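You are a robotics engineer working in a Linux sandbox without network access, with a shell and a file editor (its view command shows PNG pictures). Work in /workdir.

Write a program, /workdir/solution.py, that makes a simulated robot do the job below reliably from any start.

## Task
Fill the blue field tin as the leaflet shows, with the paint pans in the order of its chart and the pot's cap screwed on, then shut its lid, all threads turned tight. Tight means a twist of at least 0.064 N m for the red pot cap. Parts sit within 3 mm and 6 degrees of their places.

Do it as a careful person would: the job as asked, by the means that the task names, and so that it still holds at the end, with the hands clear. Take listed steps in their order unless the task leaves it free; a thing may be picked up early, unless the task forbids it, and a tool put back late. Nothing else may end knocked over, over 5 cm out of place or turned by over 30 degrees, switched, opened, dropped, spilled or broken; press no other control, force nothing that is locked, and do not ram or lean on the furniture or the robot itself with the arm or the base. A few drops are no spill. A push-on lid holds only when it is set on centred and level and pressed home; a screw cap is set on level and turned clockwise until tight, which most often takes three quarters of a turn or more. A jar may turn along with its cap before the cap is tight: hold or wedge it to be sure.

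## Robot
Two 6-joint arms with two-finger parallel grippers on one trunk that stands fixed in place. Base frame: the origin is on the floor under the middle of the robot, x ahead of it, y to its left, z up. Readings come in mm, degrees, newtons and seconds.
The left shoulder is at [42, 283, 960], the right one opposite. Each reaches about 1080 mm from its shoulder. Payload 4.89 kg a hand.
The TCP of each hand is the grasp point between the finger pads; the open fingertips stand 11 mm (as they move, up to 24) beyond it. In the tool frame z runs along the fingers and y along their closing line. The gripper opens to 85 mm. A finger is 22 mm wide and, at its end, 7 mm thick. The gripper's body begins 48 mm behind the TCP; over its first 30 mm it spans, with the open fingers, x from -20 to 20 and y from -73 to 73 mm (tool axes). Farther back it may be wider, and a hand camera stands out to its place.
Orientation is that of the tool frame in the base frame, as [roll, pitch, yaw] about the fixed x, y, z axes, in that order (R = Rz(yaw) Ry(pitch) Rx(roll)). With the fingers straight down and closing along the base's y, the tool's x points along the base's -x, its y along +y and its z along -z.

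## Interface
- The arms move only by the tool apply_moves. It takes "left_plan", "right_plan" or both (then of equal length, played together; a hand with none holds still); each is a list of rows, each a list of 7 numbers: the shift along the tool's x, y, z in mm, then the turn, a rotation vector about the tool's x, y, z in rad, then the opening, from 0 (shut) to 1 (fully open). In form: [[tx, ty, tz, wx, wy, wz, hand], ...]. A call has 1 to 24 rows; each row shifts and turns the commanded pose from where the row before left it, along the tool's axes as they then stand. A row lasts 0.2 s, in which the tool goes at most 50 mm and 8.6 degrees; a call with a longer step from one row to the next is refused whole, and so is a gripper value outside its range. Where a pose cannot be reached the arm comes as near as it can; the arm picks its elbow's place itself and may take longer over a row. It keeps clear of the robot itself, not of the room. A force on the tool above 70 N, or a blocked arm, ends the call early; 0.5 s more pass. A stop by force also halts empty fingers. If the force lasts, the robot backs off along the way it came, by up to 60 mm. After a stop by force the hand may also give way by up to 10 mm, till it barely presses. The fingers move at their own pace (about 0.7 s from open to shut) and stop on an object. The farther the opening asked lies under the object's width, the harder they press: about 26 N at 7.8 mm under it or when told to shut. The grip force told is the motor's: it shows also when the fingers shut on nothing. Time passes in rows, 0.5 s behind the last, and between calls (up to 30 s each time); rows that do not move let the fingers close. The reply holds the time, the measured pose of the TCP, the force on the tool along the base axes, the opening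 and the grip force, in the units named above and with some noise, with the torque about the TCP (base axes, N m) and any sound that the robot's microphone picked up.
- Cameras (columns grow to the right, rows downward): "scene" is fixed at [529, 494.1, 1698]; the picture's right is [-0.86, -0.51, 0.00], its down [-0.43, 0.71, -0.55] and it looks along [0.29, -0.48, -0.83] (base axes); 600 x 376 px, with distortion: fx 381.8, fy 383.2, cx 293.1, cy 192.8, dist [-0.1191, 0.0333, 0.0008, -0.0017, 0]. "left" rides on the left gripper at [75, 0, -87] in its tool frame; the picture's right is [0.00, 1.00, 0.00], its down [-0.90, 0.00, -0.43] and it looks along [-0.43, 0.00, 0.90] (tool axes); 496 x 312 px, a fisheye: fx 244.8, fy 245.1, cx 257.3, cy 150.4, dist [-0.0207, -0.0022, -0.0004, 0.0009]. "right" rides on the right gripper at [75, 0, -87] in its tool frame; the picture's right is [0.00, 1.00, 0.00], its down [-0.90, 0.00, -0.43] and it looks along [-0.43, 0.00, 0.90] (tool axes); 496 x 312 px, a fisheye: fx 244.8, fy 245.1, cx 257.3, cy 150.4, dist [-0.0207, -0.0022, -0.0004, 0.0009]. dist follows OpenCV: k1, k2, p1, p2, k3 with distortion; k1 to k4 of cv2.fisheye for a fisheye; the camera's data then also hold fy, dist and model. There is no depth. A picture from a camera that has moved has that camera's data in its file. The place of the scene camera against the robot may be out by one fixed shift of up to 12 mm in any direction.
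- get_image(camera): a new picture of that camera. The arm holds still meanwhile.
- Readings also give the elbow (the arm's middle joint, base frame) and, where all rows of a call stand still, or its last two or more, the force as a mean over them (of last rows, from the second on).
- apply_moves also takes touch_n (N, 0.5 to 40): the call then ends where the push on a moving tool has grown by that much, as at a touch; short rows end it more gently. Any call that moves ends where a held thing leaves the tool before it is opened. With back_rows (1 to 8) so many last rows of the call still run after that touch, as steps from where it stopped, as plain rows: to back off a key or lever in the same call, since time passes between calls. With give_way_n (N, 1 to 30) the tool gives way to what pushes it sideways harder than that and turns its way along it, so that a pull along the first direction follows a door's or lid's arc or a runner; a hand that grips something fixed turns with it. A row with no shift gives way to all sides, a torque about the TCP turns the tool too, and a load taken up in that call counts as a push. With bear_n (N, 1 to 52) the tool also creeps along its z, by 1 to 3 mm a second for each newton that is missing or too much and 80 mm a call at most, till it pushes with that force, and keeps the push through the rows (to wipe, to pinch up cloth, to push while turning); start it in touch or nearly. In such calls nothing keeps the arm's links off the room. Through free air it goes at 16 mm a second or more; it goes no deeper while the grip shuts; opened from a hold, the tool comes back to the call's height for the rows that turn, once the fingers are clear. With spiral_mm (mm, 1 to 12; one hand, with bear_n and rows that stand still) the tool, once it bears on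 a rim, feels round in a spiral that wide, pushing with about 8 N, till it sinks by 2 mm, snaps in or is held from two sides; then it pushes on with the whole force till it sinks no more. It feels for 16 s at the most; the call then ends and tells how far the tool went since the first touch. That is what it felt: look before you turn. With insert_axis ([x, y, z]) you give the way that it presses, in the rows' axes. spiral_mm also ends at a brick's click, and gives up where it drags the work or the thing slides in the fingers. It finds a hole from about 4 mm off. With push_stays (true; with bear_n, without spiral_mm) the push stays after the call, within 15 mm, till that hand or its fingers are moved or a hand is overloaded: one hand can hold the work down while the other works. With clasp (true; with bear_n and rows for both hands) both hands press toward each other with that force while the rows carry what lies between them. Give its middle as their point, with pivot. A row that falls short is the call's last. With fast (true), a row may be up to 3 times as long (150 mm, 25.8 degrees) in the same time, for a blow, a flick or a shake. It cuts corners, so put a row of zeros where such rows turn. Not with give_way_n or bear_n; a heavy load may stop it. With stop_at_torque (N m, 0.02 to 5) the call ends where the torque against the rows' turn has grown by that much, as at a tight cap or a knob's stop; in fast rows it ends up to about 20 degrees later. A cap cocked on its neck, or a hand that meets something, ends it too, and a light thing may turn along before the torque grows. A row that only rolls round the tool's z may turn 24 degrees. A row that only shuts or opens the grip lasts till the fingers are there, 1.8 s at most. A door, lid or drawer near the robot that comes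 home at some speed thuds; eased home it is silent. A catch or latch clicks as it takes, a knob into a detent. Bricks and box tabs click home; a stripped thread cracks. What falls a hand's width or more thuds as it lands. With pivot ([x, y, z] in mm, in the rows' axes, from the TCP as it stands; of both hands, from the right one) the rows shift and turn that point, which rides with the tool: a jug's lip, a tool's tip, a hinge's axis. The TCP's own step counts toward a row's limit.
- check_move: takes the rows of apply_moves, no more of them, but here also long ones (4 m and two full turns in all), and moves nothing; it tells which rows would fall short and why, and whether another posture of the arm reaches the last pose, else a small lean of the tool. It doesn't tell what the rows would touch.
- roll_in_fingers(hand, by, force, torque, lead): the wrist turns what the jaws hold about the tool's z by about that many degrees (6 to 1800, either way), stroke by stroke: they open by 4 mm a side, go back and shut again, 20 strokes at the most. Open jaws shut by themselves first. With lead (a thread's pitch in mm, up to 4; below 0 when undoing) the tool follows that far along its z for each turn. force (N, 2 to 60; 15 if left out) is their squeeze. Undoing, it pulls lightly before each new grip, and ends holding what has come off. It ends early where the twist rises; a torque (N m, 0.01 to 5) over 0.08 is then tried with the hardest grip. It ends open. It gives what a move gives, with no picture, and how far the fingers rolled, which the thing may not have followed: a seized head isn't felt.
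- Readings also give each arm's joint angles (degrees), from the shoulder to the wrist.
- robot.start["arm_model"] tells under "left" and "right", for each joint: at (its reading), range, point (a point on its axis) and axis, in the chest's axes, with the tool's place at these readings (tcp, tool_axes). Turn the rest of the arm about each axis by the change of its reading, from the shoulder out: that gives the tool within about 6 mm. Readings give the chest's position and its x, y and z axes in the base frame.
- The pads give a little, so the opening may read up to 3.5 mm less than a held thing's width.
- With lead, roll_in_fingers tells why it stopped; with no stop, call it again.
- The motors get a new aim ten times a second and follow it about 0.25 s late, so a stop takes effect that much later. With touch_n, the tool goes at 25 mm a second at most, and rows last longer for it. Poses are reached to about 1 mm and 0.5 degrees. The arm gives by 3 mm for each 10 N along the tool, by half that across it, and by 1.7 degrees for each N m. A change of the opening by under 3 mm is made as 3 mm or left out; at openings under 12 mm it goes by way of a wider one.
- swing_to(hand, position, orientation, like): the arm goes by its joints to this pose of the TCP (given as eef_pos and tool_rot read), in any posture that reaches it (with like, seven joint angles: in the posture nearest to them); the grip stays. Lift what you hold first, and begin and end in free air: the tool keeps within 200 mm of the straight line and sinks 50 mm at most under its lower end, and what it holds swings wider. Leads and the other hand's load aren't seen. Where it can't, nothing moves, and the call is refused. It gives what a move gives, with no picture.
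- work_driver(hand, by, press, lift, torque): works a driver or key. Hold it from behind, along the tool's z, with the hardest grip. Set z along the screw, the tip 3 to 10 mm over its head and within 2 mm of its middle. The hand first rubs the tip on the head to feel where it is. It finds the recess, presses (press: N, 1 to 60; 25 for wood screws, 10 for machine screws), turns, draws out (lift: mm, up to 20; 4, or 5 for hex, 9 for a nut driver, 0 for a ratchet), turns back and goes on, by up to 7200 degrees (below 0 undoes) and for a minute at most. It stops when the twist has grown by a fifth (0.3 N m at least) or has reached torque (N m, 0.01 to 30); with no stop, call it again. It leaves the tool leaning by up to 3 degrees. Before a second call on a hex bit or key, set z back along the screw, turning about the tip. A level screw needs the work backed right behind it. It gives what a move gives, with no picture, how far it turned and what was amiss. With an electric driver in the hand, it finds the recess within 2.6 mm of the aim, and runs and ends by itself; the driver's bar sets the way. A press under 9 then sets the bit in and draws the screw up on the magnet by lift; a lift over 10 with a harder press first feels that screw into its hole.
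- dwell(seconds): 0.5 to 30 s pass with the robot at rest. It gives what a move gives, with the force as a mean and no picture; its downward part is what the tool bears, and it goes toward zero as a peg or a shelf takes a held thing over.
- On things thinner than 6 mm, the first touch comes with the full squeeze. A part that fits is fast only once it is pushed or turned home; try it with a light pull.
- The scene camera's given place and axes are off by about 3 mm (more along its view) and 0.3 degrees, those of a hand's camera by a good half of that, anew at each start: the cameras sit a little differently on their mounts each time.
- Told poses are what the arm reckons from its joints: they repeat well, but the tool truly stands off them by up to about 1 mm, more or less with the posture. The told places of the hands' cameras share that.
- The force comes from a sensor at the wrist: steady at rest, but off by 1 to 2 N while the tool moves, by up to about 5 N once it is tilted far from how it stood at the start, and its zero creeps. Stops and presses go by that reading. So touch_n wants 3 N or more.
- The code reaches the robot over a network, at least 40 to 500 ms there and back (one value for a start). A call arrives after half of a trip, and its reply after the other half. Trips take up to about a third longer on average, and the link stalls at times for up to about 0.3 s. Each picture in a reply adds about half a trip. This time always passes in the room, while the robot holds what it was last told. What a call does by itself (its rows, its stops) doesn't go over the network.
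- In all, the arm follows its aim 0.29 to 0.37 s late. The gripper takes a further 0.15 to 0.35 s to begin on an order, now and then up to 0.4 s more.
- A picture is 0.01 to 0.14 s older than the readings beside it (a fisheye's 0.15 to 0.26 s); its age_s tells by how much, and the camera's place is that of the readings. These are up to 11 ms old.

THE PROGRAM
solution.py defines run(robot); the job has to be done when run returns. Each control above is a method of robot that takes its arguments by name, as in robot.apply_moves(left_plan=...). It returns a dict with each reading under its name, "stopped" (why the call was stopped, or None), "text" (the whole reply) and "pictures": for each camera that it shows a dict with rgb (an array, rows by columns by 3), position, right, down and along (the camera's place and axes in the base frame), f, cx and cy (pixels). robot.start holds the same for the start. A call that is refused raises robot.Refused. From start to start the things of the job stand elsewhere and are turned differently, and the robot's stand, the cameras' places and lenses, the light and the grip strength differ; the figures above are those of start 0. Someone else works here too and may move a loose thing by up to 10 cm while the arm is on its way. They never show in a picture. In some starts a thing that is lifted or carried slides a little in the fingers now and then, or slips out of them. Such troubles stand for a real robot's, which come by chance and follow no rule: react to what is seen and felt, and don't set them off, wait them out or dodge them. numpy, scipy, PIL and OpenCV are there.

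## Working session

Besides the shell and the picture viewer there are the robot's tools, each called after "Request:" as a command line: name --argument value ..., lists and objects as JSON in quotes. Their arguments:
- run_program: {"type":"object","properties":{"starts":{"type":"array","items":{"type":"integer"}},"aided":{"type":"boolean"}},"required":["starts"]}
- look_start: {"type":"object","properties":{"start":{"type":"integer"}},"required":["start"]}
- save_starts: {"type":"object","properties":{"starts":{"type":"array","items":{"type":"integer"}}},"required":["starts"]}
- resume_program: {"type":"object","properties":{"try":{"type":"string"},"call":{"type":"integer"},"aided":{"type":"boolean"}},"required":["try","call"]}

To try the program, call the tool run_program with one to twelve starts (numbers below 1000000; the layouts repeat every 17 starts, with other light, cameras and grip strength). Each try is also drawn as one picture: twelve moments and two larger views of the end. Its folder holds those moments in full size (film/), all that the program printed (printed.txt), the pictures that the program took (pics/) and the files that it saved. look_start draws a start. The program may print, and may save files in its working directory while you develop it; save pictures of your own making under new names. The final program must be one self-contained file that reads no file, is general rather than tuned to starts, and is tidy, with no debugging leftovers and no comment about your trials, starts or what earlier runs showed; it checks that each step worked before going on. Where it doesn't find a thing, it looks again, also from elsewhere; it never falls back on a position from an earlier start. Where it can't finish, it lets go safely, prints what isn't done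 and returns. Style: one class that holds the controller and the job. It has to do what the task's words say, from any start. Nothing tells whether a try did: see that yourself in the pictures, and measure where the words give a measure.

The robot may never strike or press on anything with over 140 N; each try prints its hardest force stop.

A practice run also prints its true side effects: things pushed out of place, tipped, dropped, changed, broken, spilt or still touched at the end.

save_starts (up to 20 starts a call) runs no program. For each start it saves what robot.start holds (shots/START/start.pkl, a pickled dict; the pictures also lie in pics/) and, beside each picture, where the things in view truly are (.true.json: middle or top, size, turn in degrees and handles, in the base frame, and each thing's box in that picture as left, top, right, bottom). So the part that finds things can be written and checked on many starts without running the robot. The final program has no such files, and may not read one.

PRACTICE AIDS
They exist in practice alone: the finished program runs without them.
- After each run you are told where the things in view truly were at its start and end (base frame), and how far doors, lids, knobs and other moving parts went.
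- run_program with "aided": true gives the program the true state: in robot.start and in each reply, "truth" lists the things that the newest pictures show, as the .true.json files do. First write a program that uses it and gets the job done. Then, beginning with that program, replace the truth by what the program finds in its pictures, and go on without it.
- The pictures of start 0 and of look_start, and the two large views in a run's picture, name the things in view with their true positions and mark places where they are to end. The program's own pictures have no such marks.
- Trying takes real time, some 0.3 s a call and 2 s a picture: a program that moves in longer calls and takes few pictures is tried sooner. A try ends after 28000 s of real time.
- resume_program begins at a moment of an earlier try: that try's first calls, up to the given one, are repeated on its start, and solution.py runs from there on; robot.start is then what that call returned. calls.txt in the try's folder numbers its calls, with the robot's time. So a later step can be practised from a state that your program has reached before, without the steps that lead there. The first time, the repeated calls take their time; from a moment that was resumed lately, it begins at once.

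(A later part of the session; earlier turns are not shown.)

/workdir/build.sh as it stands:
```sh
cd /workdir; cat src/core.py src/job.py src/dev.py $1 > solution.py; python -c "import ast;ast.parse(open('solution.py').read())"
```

View /workdir/pics/a3.png

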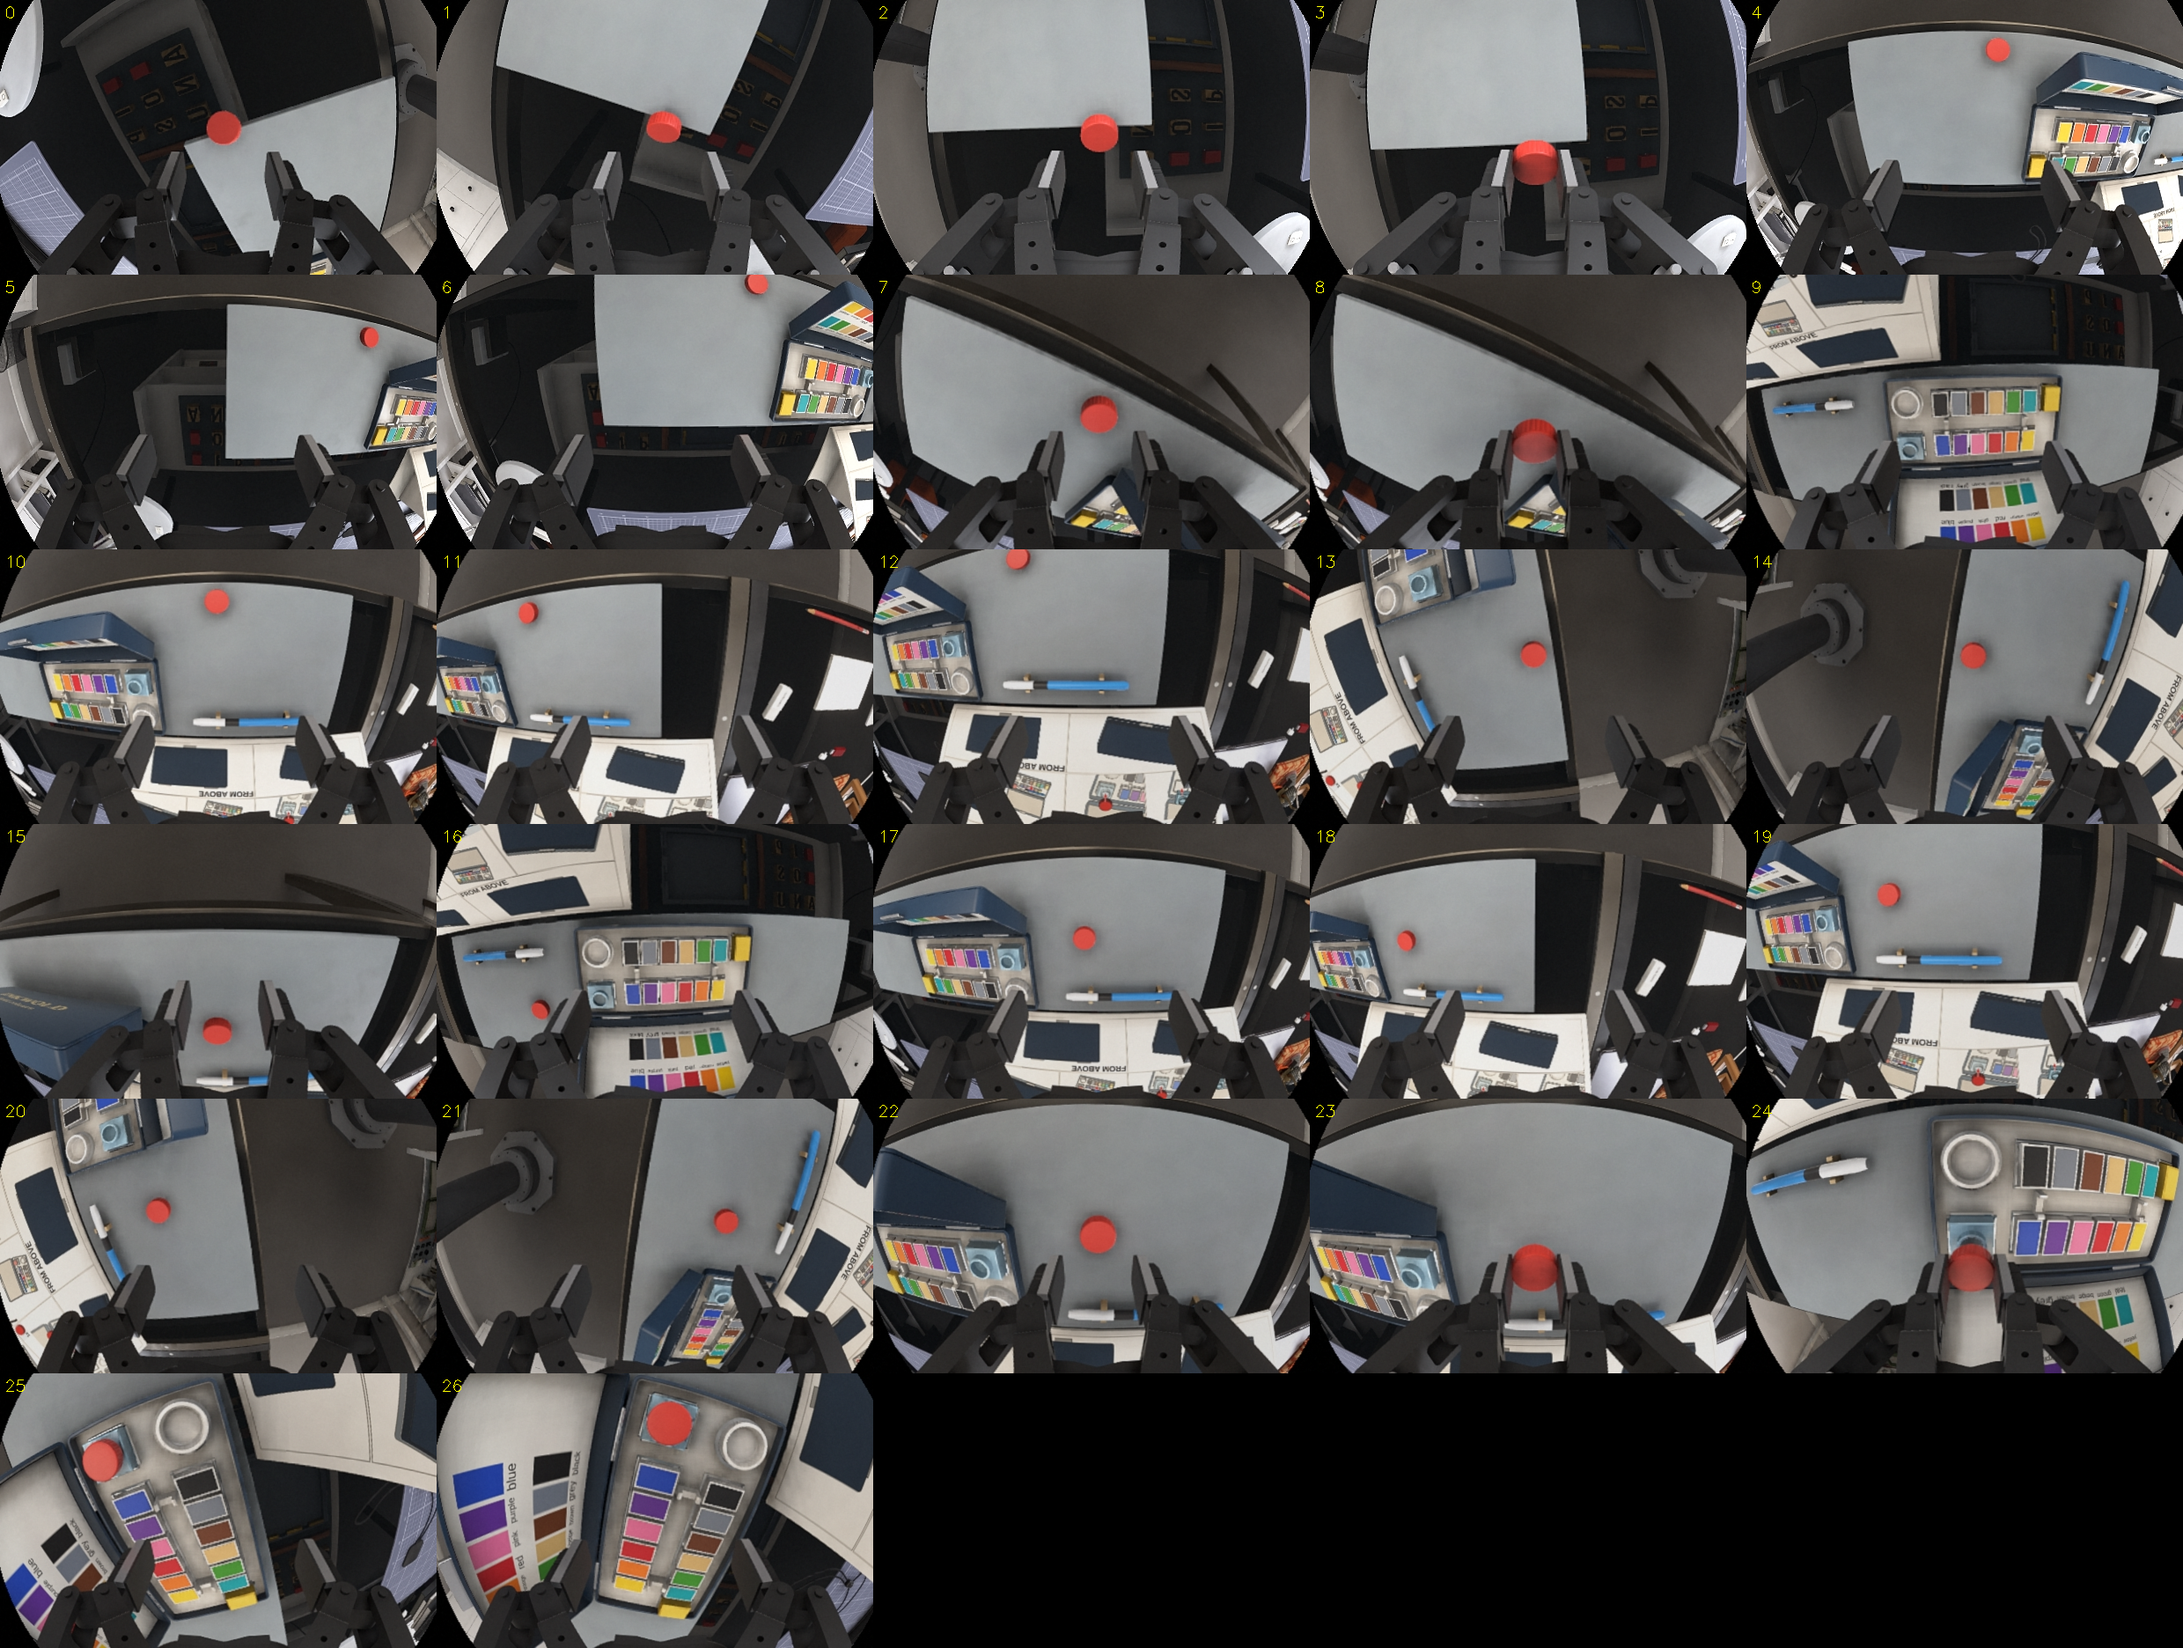

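```bash
cd /workdir && sh build.sh && grep -h -i "sound\|heard" runs/029*/notes.txt | sed 's/.*REPLY//' | sed 's/.*|//' | cut -c1-150 | sort | uniq -c | sort -rn | head
```

```text
      9  heard: thud
```

Request:
run_program --starts '[103,104,106,108,112,115,117,118,113,130,105,110]'

```text
start 103: the program ran to its end; ended at 1239 s after 587 calls; force stops 0; side effects: none; picture: runs/031_start103/film.png
truly, at the start (base frame, mm): blue field tin middle [788.0, -5.0, 769.0], turned -90.0 degrees; yellow paint pan middle [872.0, -397.0, 756.0], turned 164.0 degrees; orange paint pan middle [866.0, 383.0, 756.0], turned 180.0 degrees; red paint pan middle [885.0, -239.0, 764.0], turned 175.0 degrees; pink paint pan middle [799.0, 273.0, 764.0], turned 2.0 degrees; purple paint pan middle [726.0, 164.0, 764.0], turned -78.0 degrees; blue paint pan middle [731.0, -220.0, 764.0], turned 75.0 degrees; teal paint pan middle [767.0, 344.0, 764.0], turned -84.0 degrees; green paint pan middle [924.0, -215.0, 764.0], turned 89.0 degrees; beige paint pan middle [759.0, 249.0, 764.0], turned -138.0 degrees; brown paint pan middle [826.0, -335.0, 764.0], turned 148.0 degrees; grey paint pan middle [869.0, -321.0, 764.0], turned 4.0 degrees; black paint pan middle [863.0, 269.0, 764.0], turned -20.0 degrees; small wiping sponge middle [787.0, 395.0, 758.0], turned -54.0 degrees; little mixing dish middle [831.0, 188.0, 765.0], turned 125.0 degrees; square water pot middle [925.0, -293.0, 770.0], turned -79.0 degrees
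truly, at the end (base frame, mm): blue field tin middle [825.0, -61.0, 769.0], turned -83.0 degrees; yellow paint pan middle [842.0, 10.0, 768.0], turned -83.0 degrees; orange paint pan middle [845.0, -12.0, 768.0], turned 97.0 degrees; red paint pan middle [848.0, -34.0, 768.0], turned 96.0 degrees; pink paint pan middle [851.0, -56.0, 768.0], turned -83.0 degrees; purple paint pan middle [854.0, -79.0, 768.0], turned -83.0 degrees; blue paint pan middle [856.0, -102.0, 768.0], turned -83.0 degrees; teal paint pan middle [789.0, 4.0, 768.0], turned -83.0 degrees; green paint pan middle [792.0, -18.0, 768.0], turned -83.0 degrees; beige paint pan middle [795.0, -41.0, 768.0], turned 97.0 degrees; brown paint pan middle [797.0, -64.0, 768.0], turned 97.0 degrees; grey paint pan middle [800.0, -85.0, 768.0], turned 97.0 degrees; black paint pan middle [803.0, -108.0, 768.0], turned 96.0 degrees; small wiping sponge middle [783.0, 34.0, 770.0], turned -83.0 degrees; little mixing dish middle [806.0, -150.0, 769.0], turned 51.0 degrees; square water pot middle [863.0, -144.0, 774.0], turned 6.0 degrees
Trying again: the right hand has no free way.
Trying again: the right hand has no free way.
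Giving up: the right hand has no free way.
Not done: the lid is not shut.
real 1721 s, 586 calls, 134 pictures

start 104: the program ran to its end; ended at 1109 s after 548 calls; force stops 0; side effects: none; picture: runs/031_start104/film.png
truly, at the start (base frame, mm): blue field tin middle [738.0, -55.0, 769.0], turned -90.0 degrees; yellow paint pan middle [723.0, -324.0, 764.0], turned 98.0 degrees; orange paint pan middle [670.0, 95.0, 764.0], turned -173.0 degrees; red paint pan middle [876.0, -247.0, 764.0], turned 159.0 degrees; pink paint pan middle [731.0, 106.0, 764.0], turned 130.0 degrees; purple paint pan middle [700.0, 157.0, 764.0], turned 21.0 degrees; blue paint pan middle [675.0, -319.0, 764.0], turned 71.0 degrees; teal paint pan middle [768.0, 197.0, 764.0], turned -75.0 degrees; green paint pan middle [750.0, -450.0, 756.0], turned -55.0 degrees; beige paint pan middle [730.0, 336.0, 756.0], turned 148.0 degrees; brown paint pan middle [799.0, -317.0, 764.0], turned 44.0 degrees; grey paint pan middle [868.0, -343.0, 764.0], turned -138.0 degrees; black paint pan middle [685.0, 281.0, 764.0], turned 152.0 degrees; small wiping sponge middle [803.0, 340.0, 758.0], turned 152.0 degrees; little mixing dish middle [775.0, 275.0, 765.0], turned -90.0 degrees; square water pot middle [828.0, -241.0, 770.0], turned -153.0 degrees
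truly, at the end (base frame, mm): blue field tin middle [744.0, -54.0, 769.0], turned -90.0 degrees; yellow paint pan middle [770.0, 14.0, 768.0], turned -90.0 degrees; orange paint pan middle [770.0, -9.0, 768.0], turned -90.0 degrees; red paint pan middle [770.0, -31.0, 768.0], turned -90.0 degrees; pink paint pan middle [770.0, -54.0, 768.0], turned -90.0 degrees; purple paint pan middle [769.0, -76.0, 768.0], turned -90.0 degrees; blue paint pan middle [770.0, -98.0, 768.0], turned 90.0 degrees; teal paint pan middle [716.0, 14.0, 768.0], turned 91.0 degrees; green paint pan middle [716.0, -8.0, 768.0], turned -90.0 degrees; beige paint pan middle [716.0, -31.0, 768.0], turned -90.0 degrees; brown paint pan middle [716.0, -53.0, 768.0], turned 90.0 degrees; grey paint pan middle [716.0, -76.0, 768.0], turned -90.0 degrees; black paint pan middle [716.0, -98.0, 768.0], turned -90.0 degrees; small wiping sponge middle [713.0, 44.0, 770.0], turned -90.0 degrees; little mixing dish middle [713.0, -141.0, 769.0], turned -26.0 degrees; square water pot middle [771.0, -141.0, 774.0], turned 179.0 degrees
The tin is filled and shut.
real 1637 s, 547 calls, 118 pictures

start 106: the program ran to its end; ended at 983 s after 532 calls; force stops 0; side effects: none; picture: runs/031_start106/film.png
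truly, at the start (base frame, mm): blue field tin middle [738.0, -55.0, 769.0], turned -90.0 degrees; yellow paint pan middle [783.0, -436.0, 760.0], turned 71.0 degrees; orange paint pan middle [785.0, 93.0, 764.0], turned 75.0 degrees; red paint pan middle [865.0, -308.0, 764.0], turned 142.0 degrees; pink paint pan middle [688.0, 234.0, 764.0], turned 177.0 degrees; purple paint pan middle [673.0, 88.0, 764.0], turned -99.0 degrees; blue paint pan middle [814.0, -365.0, 764.0], turned 110.0 degrees; teal paint pan middle [799.0, 145.0, 764.0], turned 52.0 degrees; green paint pan middle [743.0, -328.0, 764.0], turned -176.0 degrees; beige paint pan middle [741.0, 204.0, 764.0], turned -71.0 degrees; brown paint pan middle [879.0, -364.0, 764.0], turned 31.0 degrees; grey paint pan middle [714.0, -217.0, 764.0], turned 39.0 degrees; black paint pan middle [795.0, 291.0, 764.0], turned 122.0 degrees; small wiping sponge middle [810.0, 200.0, 766.0], turned -149.0 degrees; little mixing dish middle [680.0, 343.0, 757.0], turned 177.0 degrees; square water pot middle [794.0, -287.0, 770.0], turned 28.0 degrees
truly, at the end (base frame, mm): blue field tin middle [742.0, -56.0, 769.0], turned -90.0 degrees; yellow paint pan middle [768.0, 12.0, 768.0], turned 90.0 degrees; orange paint pan middle [768.0, -10.0, 768.0], turned -90.0 degrees; red paint pan middle [768.0, -32.0, 768.0], turned 90.0 degrees; pink paint pan middle [768.0, -55.0, 768.0], turned -90.0 degrees; purple paint pan middle [768.0, -78.0, 768.0], turned -90.0 degrees; blue paint pan middle [768.0, -100.0, 768.0], turned -90.0 degrees; teal paint pan middle [714.0, 12.0, 768.0], turned -90.0 degrees; green paint pan middle [714.0, -11.0, 768.0], turned -90.0 degrees; beige paint pan middle [714.0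, -33.0, 768.0], turned -90.0 degrees; brown paint pan middle [714.0, -55.0, 768.0], turned -90.0 degrees; grey paint pan middle [714.0, -78.0, 768.0], turned 90.0 degrees; black paint pan middle [714.0, -101.0, 768.0], turned -90.0 degrees; small wiping sponge middle [710.0, 42.0, 770.0], turned -89.0 degrees; little mixing dish middle [712.0, -144.0, 769.0], turned 147.0 degrees; square water pot middle [770.0, -143.0, 774.0], turned -91.0 degrees
Trying again: the fingers did not shut well on the pan.
The tin is filled and shut.
real 1442 s, 531 calls, 120 pictures

start 108: the program ran to its end; ended at 1303 s after 680 calls; force stops 0; side effects: none; picture: runs/031_start108/film.png
truly, at the start (base frame, mm): blue field tin middle [738.0, 45.0, 769.0], turned -90.0 degrees; yellow paint pan middle [867.0, -109.0, 764.0], turned 47.0 degrees; orange paint pan middle [679.0, 322.0, 764.0], turned -123.0 degrees; pink paint pan middle [668.0, 211.0, 764.0], turned 17.0 degrees; purple paint pan middle [725.0, 391.0, 764.0], turned 96.0 degrees; blue paint pan middle [733.0, -343.0, 756.0], turned -6.0 degrees; teal paint pan middle [803.0, 309.0, 764.0], turned -177.0 degrees; green paint pan middle [791.0, -353.0, 756.0], turned 75.0 degrees; beige paint pan middle [733.0, 209.0, 764.0], turned 14.0 degrees; brown paint pan middle [879.0, -221.0, 764.0], turned 61.0 degrees; grey paint pan middle [818.0, -129.0, 764.0], turned -15.0 degrees; black paint pan middle [807.0, 230.0, 764.0], turned 45.0 degrees; small wiping sponge middle [811.0, 433.0, 758.0], turned -56.0 degrees; little mixing dish middle [798.0, 373.0, 765.0], turned -55.0 degrees; square water pot middle [677.0, -342.0, 766.0], turned 141.0 degrees; blue water brush middle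 [852.0, 285.0, 769.0], turned 180.0 degrees
truly, at the end (base frame, mm): blue field tin middle [745.0, 50.0, 769.0], turned -89.0 degrees; yellow paint pan middle [771.0, 119.0, 768.0], turned -89.0 degrees; orange paint pan middle [771.0, 96.0, 768.0], turned 91.0 degrees; red paint pan middle [771.0, 74.0, 768.0], turned 91.0 degrees; pink paint pan middle [771.0, 51.0, 768.0], turned -89.0 degrees; purple paint pan middle [772.0, 29.0, 768.0], turned -89.0 degrees; blue paint pan middle [771.0, 6.0, 768.0], turned 91.0 degrees; teal paint pan middle [717.0, 118.0, 768.0], turned 91.0 degrees; green paint pan middle [717.0, 96.0, 768.0], turned 90.0 degrees; beige paint pan middle [717.0, 73.0, 768.0], turned -89.0 degrees; brown paint pan middle [717.0, 51.0, 768.0], turned -89.0 degrees; grey paint pan middle [717.0, 28.0, 768.0], turned 91.0 degrees; black paint pan middle [718.0, 6.0, 768.0], turned -89.0 degrees; small wiping sponge middle [714.0, 149.0, 770.0], turned 91.0 degrees; little mixing dish middle [716.0, -38.0, 769.0], turned 37.0 degrees; square water pot middle [774.0, -37.0, 774.0], turned 89.0 degrees
Trying again: the right hand has no free way.
Trying again: the paint pan 6 is not where it was.
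The tin is filled and shut.
real 2083 s, 679 calls, 146 pictures

start 112: the program ran to its end; ended at 966 s after 529 calls; force stops 0; side effects: none; picture: runs/031_start112/film.png
truly, at the start (base frame, mm): blue field tin middle [738.0, -105.0, 769.0], turned -90.0 degrees; yellow paint pan middle [667.0, -293.0, 764.0], turned -161.0 degrees; orange paint pan middle [707.0, 164.0, 764.0], turned -90.0 degrees; red paint pan middle [830.0, -241.0, 764.0], turned -105.0 degrees; pink paint pan middle [820.0, 109.0, 764.0], turned -172.0 degrees; purple paint pan middle [679.0, 232.0, 764.0], turned -35.0 degrees; blue paint pan middle [762.0, -367.0, 764.0], turned -111.0 degrees; teal paint pan middle [688.0, 73.0, 764.0], turned 25.0 degrees; green paint pan middle [670.0, -469.0, 764.0], turned -44.0 degrees; beige paint pan middle [751.0, 111.0, 764.0], turned -84.0 degrees; brown paint pan middle [825.0, -350.0, 764.0], turned -20.0 degrees; grey paint pan middle [704.0, -416.0, 764.0], turned -130.0 degrees; black paint pan middle [775.0, 60.0, 764.0], turned -90.0 degrees; small wiping sponge middle [727.0, 241.0, 766.0], turned 148.0 degrees; little mixing dish middle [816.0, 259.0, 765.0], turned -62.0 degrees; square water pot middle [785.0, -489.0, 767.0], turned -128.0 degrees
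truly, at the end (base frame, mm): blue field tin middle [741.0, -104.0, 769.0], turned -90.0 degrees; yellow paint pan middle [766.0, -36.0, 768.0], turned 90.0 degrees; orange paint pan middle [767.0, -58.0, 768.0], turned 90.0 degrees; red paint pan middle [767.0, -81.0, 768.0], turned 90.0 degrees; pink paint pan middle [767.0, -103.0, 768.0], turned 90.0 degrees; purple paint pan middle [767.0, -126.0, 768.0], turned -90.0 degrees; blue paint pan middle [767.0, -149.0, 768.0], turned 90.0 degrees; teal paint pan middle [713.0, -36.0, 768.0], turned -90.0 degrees; green paint pan middle [713.0, -58.0, 768.0], turned -90.0 degrees; beige paint pan middle [713.0, -81.0, 768.0], turned 90.0 degrees; brown paint pan middle [713.0, -103.0, 768.0], turned 90.0 degrees; grey paint pan middle [713.0, -126.0, 768.0], turned -90.0 degrees; black paint pan middle [713.0, -148.0, 768.0], turned 90.0 degrees; small wiping sponge middle [710.0, -5.0, 770.0], turned 90.0 degrees; little mixing dish middle [710.0, -191.0, 769.0], turned 25.0 degrees; square water pot middle [769.0, -191.0, 774.0], turned -1.0 degrees
Trying again: the paint pan 10 is not where it was.
The tin is filled and shut.
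real 1441 s, 528 calls, 120 pictures

start 115: the program ran to its end; ended at 1150 s after 602 calls; force stops 0; side effects: none; picture: runs/031_start115/film.png
truly, at the start (base frame, mm): blue field tin middle [688.0, -55.0, 769.0], turned -90.0 degrees; yellow paint pan middle [790.0, -384.0, 764.0], turned 85.0 degrees; orange paint pan middle [639.0, 345.0, 756.0], turned -148.0 degrees; red paint pan middle [747.0, -259.0, 764.0], turned -162.0 degrees; pink paint pan middle [690.0, 342.0, 756.0], turned -85.0 degrees; purple paint pan middle [633.0, 231.0, 764.0], turned -21.0 degrees; blue paint pan middle [758.0, -208.0, 764.0], turned -31.0 degrees; teal paint pan middle [678.0, 228.0, 764.0], turned 139.0 degrees; green paint pan middle [636.0, -451.0, 756.0], turned -10.0 degrees; beige paint pan middle [764.0, 239.0, 764.0], turned -140.0 degrees; brown paint pan middle [657.0, -220.0, 764.0], turned -90.0 degrees; grey paint pan middle [804.0, -439.0, 756.0], turned 75.0 degrees; black paint pan middle [741.0, 101.0, 764.0], turned 36.0 degrees; small wiping sponge middle [627.0, 183.0, 766.0], turned -15.0 degrees; little mixing dish middle [779.0, 306.0, 765.0], turned -83.0 degrees; square water pot middle [831.0, -213.0, 770.0], turned -144.0 degrees
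truly, at the end (base frame, mm): blue field tin middle [691.0, -53.0, 769.0], turned -90.0 degrees; yellow paint pan middle [717.0, 16.0, 768.0], turned 90.0 degrees; orange paint pan middle [717.0, -6.0, 768.0], turned 90.0 degrees; red paint pan middle [717.0, -29.0, 768.0], turned 90.0 degrees; pink paint pan middle [717.0, -52.0, 768.0], turned 90.0 degrees; purple paint pan middle [717.0, -74.0, 768.0], turned -90.0 degrees; blue paint pan middle [717.0, -96.0, 768.0], turned 90.0 degrees; teal paint pan middle [663.0, 16.0, 768.0], turned -90.0 degrees; green paint pan middle [663.0, -6.0, 768.0], turned 90.0 degrees; beige paint pan middle [663.0, -29.0, 768.0], turned 90.0 degrees; brown paint pan middle [663.0, -51.0, 768.0], turned -90.0 degrees; grey paint pan middle [663.0, -74.0, 768.0], turned 90.0 degrees; black paint pan middle [663.0, -97.0, 768.0], turned -90.0 degrees; small wiping sponge middle [660.0, 46.0, 770.0], turned 90.0 degrees; little mixing dish middle [661.0, -139.0, 769.0], turned 9.0 degrees; square water pot middle [719.0, -140.0, 774.0], turned -1.0 degrees
Trying again: the fingers meet something on their way to the pan.
Trying again: the paint pan 11 is not where it was.
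The tin is filled and shut.
real 1699 s, 601 calls, 140 pictures

start 117: the program ran to its end; ended at 1391 s after 611 calls; force stops 0; side effects: field green on the floor; picture: runs/031_start117/film.png
truly, at the start (base frame, mm): blue field tin middle [788.0, 45.0, 769.0], turned -90.0 degrees; yellow paint pan middle [826.0, -150.0, 764.0], turned -123.0 degrees; orange paint pan middle [759.0, 215.0, 764.0], turned -156.0 degrees; red paint pan middle [740.0, -116.0, 764.0], turned 81.0 degrees; pink paint pan middle [728.0, 284.0, 764.0], turned -98.0 degrees; purple paint pan middle [749.0, 428.0, 761.0], turned 49.0 degrees; blue paint pan middle [820.0, -354.0, 756.0], turned 169.0 degrees; teal paint pan middle [831.0, 439.0, 756.0], turned -146.0 degrees; green paint pan middle [719.0, -237.0, 764.0], turned -29.0 degrees; beige paint pan middle [826.0, 213.0, 764.0], turned -177.0 degrees; brown paint pan middle [744.0, -323.0, 764.0], turned 156.0 degrees; grey paint pan middle [815.0, -265.0, 764.0], turned 155.0 degrees; black paint pan middle [857.0, 381.0, 764.0], turned 125.0 degrees; small wiping sponge middle [773.0, 261.0, 766.0], turned 96.0 degrees; little mixing dish middle [859.0, 323.0, 765.0], turned 171.0 degrees; square water pot middle [920.0, -267.0, 770.0], turned 92.0 degrees
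truly, at the end (base frame, mm): blue field tin middle [789.0, 44.0, 769.0], turned -90.0 degrees; yellow paint pan middle [815.0, 113.0, 768.0], turned -90.0 degrees; orange paint pan middle [815.0, 91.0, 768.0], turned -90.0 degrees; red paint pan middle [815.0, 68.0, 768.0], turned 90.0 degrees; pink paint pan middle [815.0, 45.0, 768.0], turned 90.0 degrees; purple paint pan middle [815.0, 23.0, 768.0], turned -90.0 degrees; blue paint pan middle [815.0, 0.0, 768.0], turned 90.0 degrees; teal paint pan middle [761.0, 113.0, 768.0], turned -90.0 degrees; green paint pan middle [671.0, 238.0, 6.0], turned 110.0 degrees; beige paint pan middle [761.0, 68.0, 768.0], turned 90.0 degrees; brown paint pan middle [761.0, 45.0, 768.0], turned 90.0 degrees; grey paint pan middle [761.0, 23.0, 768.0], turned 90.0 degrees; black paint pan middle [761.0, 1.0, 768.0], turned -90.0 degrees; small wiping sponge middle [773.0, 261.0, 766.0], turned 96.0 degrees; little mixing dish middle [859.0, 323.0, 765.0], turned 171.0 degrees; square water pot middle [920.0, -267.0, 770.0], turned 92.0 degrees
Trying again: the fingers did not shut well on the pan.
Trying again: the right hand did not get through: stopped in row 5 (right hand): the held thing left the tool; the commanded pose is now the measured one.
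Trying again: the right hand did not get through: stopped in row 5 (right hand): the held thing left the tool; the commanded pose is now the measured one.
Giving up: the paint pan 8 could not be put in.
Not done: the paint pan 8 is not in its place; the sponge is not in its place; the dish is not in its place; the pot is not in its place; the cap is not in its place; the brush is not in its place; the lid is not shut.
real 1941 s, 610 calls, 187 pictures

start 118: the program ran to its end; ended at 1015 s after 534 calls; force stops 0; side effects: none; picture: runs/031_start118/film.png
truly, at the start (base frame, mm): blue field tin middle [688.0, -105.0, 769.0], turned -90.0 degrees; yellow paint pan middle [779.0, -411.0, 764.0], turned -10.0 degrees; orange paint pan middle [715.0, 59.0, 764.0], turned -12.0 degrees; red paint pan middle [625.0, -483.0, 760.0], turned 93.0 degrees; pink paint pan middle [725.0, 112.0, 764.0], turned -90.0 degrees; purple paint pan middle [629.0, 55.0, 764.0], turned 83.0 degrees; blue paint pan middle [801.0, -489.0, 761.0], turned -149.0 degrees; teal paint pan middle [807.0, 274.0, 760.0], turned 87.0 degrees; green paint pan middle [672.0, -416.0, 764.0], turned 132.0 degrees; beige paint pan middle [669.0, 233.0, 764.0], turned 79.0 degrees; brown paint pan middle [673.0, -318.0, 764.0], turned -59.0 degrees; grey paint pan middle [838.0, -369.0, 764.0], turned -173.0 degrees; black paint pan middle [641.0, 109.0, 764.0], turned -13.0 degrees; small wiping sponge middle [646.0, 282.0, 762.0], turned -50.0 degrees; little mixing dish middle [746.0, 259.0, 765.0], turned 162.0 degrees; square water pot middle [793.0, -268.0, 770.0], turned 67.0 degrees
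truly, at the end (base frame, mm): blue field tin middle [692.0, -105.0, 769.0], turned -90.0 degrees; yellow paint pan middle [718.0, -37.0, 768.0], turned -90.0 degrees; orange paint pan middle [718.0, -59.0, 768.0], turned -90.0 degrees; red paint pan middle [718.0, -82.0, 768.0], turned -90.0 degrees; pink paint pan middle [717.0, -105.0, 768.0], turned -90.0 degrees; purple paint pan middle [718.0, -127.0, 768.0], turned 90.0 degrees; blue paint pan middle [718.0, -149.0, 768.0], turned 90.0 degrees; teal paint pan middle [664.0, -37.0, 768.0], turned -90.0 degrees; green paint pan middle [664.0, -59.0, 768.0], turned 90.0 degrees; beige paint pan middle [664.0, -82.0, 768.0], turned 90.0 degrees; brown paint pan middle [664.0, -104.0, 768.0], turned -90.0 degrees; grey paint pan middle [664.0, -126.0, 768.0], turned 90.0 degrees; black paint pan middle [664.0, -150.0, 768.0], turned 90.0 degrees; small wiping sponge middle [661.0, -7.0, 770.0], turned -90.0 degrees; little mixing dish middle [662.0, -193.0, 769.0], turned 74.0 degrees; square water pot middle [719.0, -192.0, 774.0], turned -91.0 degrees
truly, parts that move: field tin lid turns from 0 (shut) to 118 (open) degrees: 118 at the start, 118 to 118 on the way, 118 at the end
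The tin is filled and shut.
real 1561 s, 533 calls, 119 pictures

start 113: the program ran to its end; ended at 2171 s after 1106 calls; force stops 0; side effects: none; picture: runs/031_start113/film.png
truly, at the start (base frame, mm): blue field tin middle [863.0, -15.0, 769.0], turned 89.0 degrees; yellow paint pan middle [782.0, -230.0, 764.0], turned -30.0 degrees; orange paint pan middle [721.0, 222.0, 764.0], turned 147.0 degrees; red paint pan middle [732.0, -273.0, 764.0], turned 21.0 degrees; pink paint pan middle [721.0, 334.0, 764.0], turned 15.0 degrees; purple paint pan middle [820.0, 238.0, 764.0], turned -103.0 degrees; blue paint pan middle [874.0, -165.0, 764.0], turned -67.0 degrees; teal paint pan middle [734.0, 383.0, 756.0], turned -136.0 degrees; green paint pan middle [821.0, -345.0, 764.0], turned 124.0 degrees; beige paint pan middle [766.0, 311.0, 764.0], turned -148.0 degrees; brown paint pan middle [794.0, -162.0, 764.0], turned 106.0 degrees; grey paint pan middle [722.0, -395.0, 756.0], turned 48.0 degrees; black paint pan middle [760.0, 200.0, 764.0], turned -177.0 degrees; small wiping sponge middle [882.0, 392.0, 758.0], turned -52.0 degrees; little mixing dish middle [822.0, 346.0, 765.0], turned 56.0 degrees; square water pot middle [781.0, -290.0, 770.0], turned -85.0 degrees
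truly, at the end (base frame, mm): blue field tin middle [815.0, -1.0, 769.0], turned 90.0 degrees; yellow paint pan middle [789.0, -69.0, 768.0], turned -90.0 degrees; orange paint pan middle [789.0, -46.0, 768.0], turned 90.0 degrees; red paint pan middle [789.0, -24.0, 768.0], turned 90.0 degrees; pink paint pan middle [790.0, -1.0, 768.0], turned -90.0 degrees; purple paint pan middle [790.0, 21.0, 768.0], turned 90.0 degrees; blue paint pan middle [790.0, 44.0, 768.0], turned -90.0 degrees; teal paint pan middle [843.0, -69.0, 768.0], turned -90.0 degrees; green paint pan middle [843.0, -47.0, 768.0], turned 89.0 degrees; beige paint pan middle [843.0, -24.0, 768.0], turned 90.0 degrees; brown paint pan middle [844.0, -2.0, 768.0], turned 90.0 degrees; grey paint pan middle [844.0, 21.0, 768.0], turned -90.0 degrees; black paint pan middle [844.0, 43.0, 768.0], turned 89.0 degrees; small wiping sponge middle [846.0, -99.0, 770.0], turned -90.0 degrees; little mixing dish middle [846.0, 86.0, 769.0], turned -46.0 degrees; square water pot middle [788.0, 86.0, 774.0], turned -2.0 degrees
The tin is filled and shut.
real 2978 s, 1105 calls, 246 pictures

start 130: the program ran to its end; ended at 1803 s after 806 calls; force stops 0; side effects: none; picture: runs/031_start130/film.png
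truly, at the start (base frame, mm): blue field tin middle [863.0, -15.0, 769.0], turned 89.0 degrees; yellow paint pan middle [782.0, -230.0, 764.0], turned -30.0 degrees; orange paint pan middle [721.0, 222.0, 764.0], turned 147.0 degrees; red paint pan middle [732.0, -273.0, 764.0], turned 21.0 degrees; pink paint pan middle [721.0, 334.0, 764.0], turned 15.0 degrees; purple paint pan middle [820.0, 238.0, 764.0], turned -103.0 degrees; blue paint pan middle [874.0, -165.0, 764.0], turned -67.0 degrees; teal paint pan middle [734.0, 383.0, 756.0], turned -136.0 degrees; green paint pan middle [821.0, -345.0, 764.0], turned 124.0 degrees; beige paint pan middle [766.0, 311.0, 764.0], turned -148.0 degrees; brown paint pan middle [794.0, -162.0, 764.0], turned 106.0 degrees; grey paint pan middle [722.0, -395.0, 756.0], turned 48.0 degrees; black paint pan middle [760.0, 200.0, 764.0], turned -177.0 degrees; small wiping sponge middle [882.0, 392.0, 758.0], turned -52.0 degrees; little mixing dish middle [822.0, 346.0, 765.0], turned 56.0 degrees; square water pot middle [781.0, -290.0, 770.0], turned -85.0 degrees
truly, at the end (base frame, mm): blue field tin middle [867.0, -13.0, 769.0], turned 89.0 degrees; yellow paint pan middle [840.0, -81.0, 768.0], turned 89.0 degrees; orange paint pan middle [840.0, -59.0, 768.0], turned -91.0 degrees; red paint pan middle [841.0, -36.0, 768.0], turned -91.0 degrees; pink paint pan middle [841.0, -14.0, 768.0], turned 89.0 degrees; purple paint pan middle [842.0, 9.0, 768.0], turned -91.0 degrees; blue paint pan middle [842.0, 31.0, 768.0], turned 89.0 degrees; teal paint pan middle [894.0, -82.0, 768.0], turned 89.0 degrees; green paint pan middle [895.0, -59.0, 768.0], turned -91.0 degrees; beige paint pan middle [895.0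, -37.0, 768.0], turned -91.0 degrees; brown paint pan middle [895.0, -15.0, 768.0], turned 89.0 degrees; grey paint pan middle [896.0, 8.0, 768.0], turned 89.0 degrees; black paint pan middle [896.0, 30.0, 768.0], turned -91.0 degrees; small wiping sponge middle [896.0, -112.0, 770.0], turned -91.0 degrees; little mixing dish middle [899.0, 73.0, 769.0], turned -45.0 degrees; square water pot middle [840.0, 74.0, 774.0], turned -2.0 degrees
Trying again: the left hand did not get through: stopped in row 16 (left hand): the held thing left the tool; the commanded pose is now the measured one.
Trying again: the right hand did not get through: stopped in row 5 (right hand): the held thing left the tool; the commanded pose is now the measured one.
Trying again: the cap is not where it was.
Trying again: the left hand has no free way.
The tin is filled and shut.
real 2475 s, 805 calls, 182 pictures

start 105: the program ran to its end; ended at 1201 s after 613 calls; force stops 0; side effects: none; picture: runs/031_start105/film.png
truly, at the start (base frame, mm): blue field tin middle [788.0, 45.0, 769.0], turned -90.0 degrees; yellow paint pan middle [814.0, -115.0, 764.0], turned -81.0 degrees; orange paint pan middle [753.0, 335.0, 764.0], turned 39.0 degrees; red paint pan middle [718.0, -275.0, 764.0], turned 69.0 degrees; pink paint pan middle [830.0, 443.0, 756.0], turned 74.0 degrees; purple paint pan middle [812.0, 198.0, 764.0], turned -23.0 degrees; teal paint pan middle [779.0, 268.0, 764.0], turned 106.0 degrees; green paint pan middle [929.0, -353.0, 756.0], turned 76.0 degrees; beige paint pan middle [729.0, 236.0, 764.0], turned 171.0 degrees; brown paint pan middle [880.0, -203.0, 764.0], turned 78.0 degrees; grey paint pan middle [866.0, -292.0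, 764.0], turned -132.0 degrees; black paint pan middle [865.0, 268.0, 764.0], turned -74.0 degrees; small wiping sponge middle [800.0, 362.0, 766.0], turned 35.0 degrees; little mixing dish middle [741.0, 431.0, 761.0], turned 40.0 degrees; square water pot middle [785.0, -322.0, 770.0], turned -84.0 degrees; blue water brush middle [902.0, 285.0, 769.0], turned 180.0 degrees
truly, at the end (base frame, mm): blue field tin middle [793.0, 46.0, 769.0], turned -90.0 degrees; yellow paint pan middle [818.0, 115.0, 768.0], turned -89.0 degrees; orange paint pan middle [819.0, 93.0, 768.0], turned -90.0 degrees; red paint pan middle [819.0, 70.0, 768.0], turned 90.0 degrees; pink paint pan middle [819.0, 47.0, 768.0], turned 90.0 degrees; purple paint pan middle [819.0, 25.0, 768.0], turned -90.0 degrees; blue paint pan middle [820.0, 2.0, 768.0], turned -89.0 degrees; teal paint pan middle [764.0, 114.0, 768.0], turned -90.0 degrees; green paint pan middle [765.0, 92.0, 768.0], turned -90.0 degrees; beige paint pan middle [765.0, 69.0, 768.0], turned -89.0 degrees; brown paint pan middle [765.0, 47.0, 768.0], turned -90.0 degrees; grey paint pan middle [765.0, 25.0, 768.0], turned 91.0 degrees; black paint pan middle [765.0, 2.0, 768.0], turned 90.0 degrees; small wiping sponge middle [761.0, 145.0, 770.0], turned -90.0 degrees; little mixing dish middle [764.0, -41.0, 769.0], turned 135.0 degrees; square water pot middle [822.0, -41.0, 774.0], turned 179.0 degrees
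Trying again: the paint pan 6 is not where it was.
Trying again: the right hand did not get through: stopped in row 4 (right hand): the held thing left the tool; the commanded pose is now the measured one.
Trying again: the left hand did not get through: stopped in row 9 (left hand): the held thing left the tool; the commanded pose is now the measured one.
The tin is filled and shut.
real 1915 s, 612 calls, 143 pictures

start 110: the program ran to its end; ended at 1793 s after 874 calls; force stops 0; side effects: none; picture: runs/031_start110/film.png
truly, at the start (base frame, mm): blue field tin middle [688.0, -5.0, 769.0], turned -90.0 degrees; yellow paint pan middle [687.0, -217.0, 764.0], turned -15.0 degrees; orange paint pan middle [657.0, 264.0, 764.0], turned -90.0 degrees; red paint pan middle [827.0, -288.0, 764.0], turned -83.0 degrees; pink paint pan middle [748.0, 336.0, 764.0], turned 126.0 degrees; purple paint pan middle [693.0, 185.0, 764.0], turned -13.0 degrees; blue paint pan middle [848.0, -139.0, 761.0], turned 153.0 degrees; teal paint pan middle [643.0, 178.0, 764.0], turned 113.0 degrees; green paint pan middle [762.0, -225.0, 764.0], turned -137.0 degrees; beige paint pan middle [735.0, 158.0, 764.0], turned 109.0 degrees; brown paint pan middle [626.0, -159.0, 764.0], turned 147.0 degrees; grey paint pan middle [708.0, -386.0, 756.0], turned -93.0 degrees; black paint pan middle [672.0, 379.0, 760.0], turned -67.0 degrees; small wiping sponge middle [623.0, 319.0, 766.0], turned -42.0 degrees; little mixing dish middle [804.0, 373.0, 762.0], turned 3.0 degrees; square water pot middle [811.0, -348.0, 770.0], turned -132.0 degrees
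truly, at the end (base frame, mm): blue field tin middle [689.0, -6.0, 769.0], turned -90.0 degrees; yellow paint pan middle [714.0, 62.0, 768.0], turned -90.0 degrees; orange paint pan middle [715.0, 40.0, 768.0], turned 91.0 degrees; red paint pan middle [715.0, 17.0, 768.0], turned -90.0 degrees; pink paint pan middle [715.0, -6.0, 768.0], turned 90.0 degrees; purple paint pan middle [715.0, -28.0, 768.0], turned -89.0 degrees; blue paint pan middle [715.0, -51.0, 768.0], turned 90.0 degrees; teal paint pan middle [660.0, 62.0, 768.0], turned 90.0 degrees; green paint pan middle [661.0, 40.0, 768.0], turned 90.0 degrees; beige paint pan middle [661.0, 17.0, 768.0], turned 90.0 degrees; brown paint pan middle [661.0, -6.0, 768.0], turned 90.0 degrees; grey paint pan middle [661.0, -28.0, 768.0], turned -90.0 degrees; black paint pan middle [661.0, -51.0, 768.0], turned -90.0 degrees; small wiping sponge middle [657.0, 92.0, 770.0], turned -90.0 degrees; little mixing dish middle [659.0, -93.0, 769.0], turned -89.0 degrees; square water pot middle [717.0, -93.0, 774.0], turned 179.0 degrees
Trying again: the left hand did not get through: stopped in row 3 (left hand): the held thing left the tool; the commanded pose is now the measured one.
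Trying again: the brush has slipped out of the fingers.
Giving up: the brush could not be put in.
Not done: the brush is not in its place; the lid is not shut.
real 2537 s, 873 calls, 231 pictures
```

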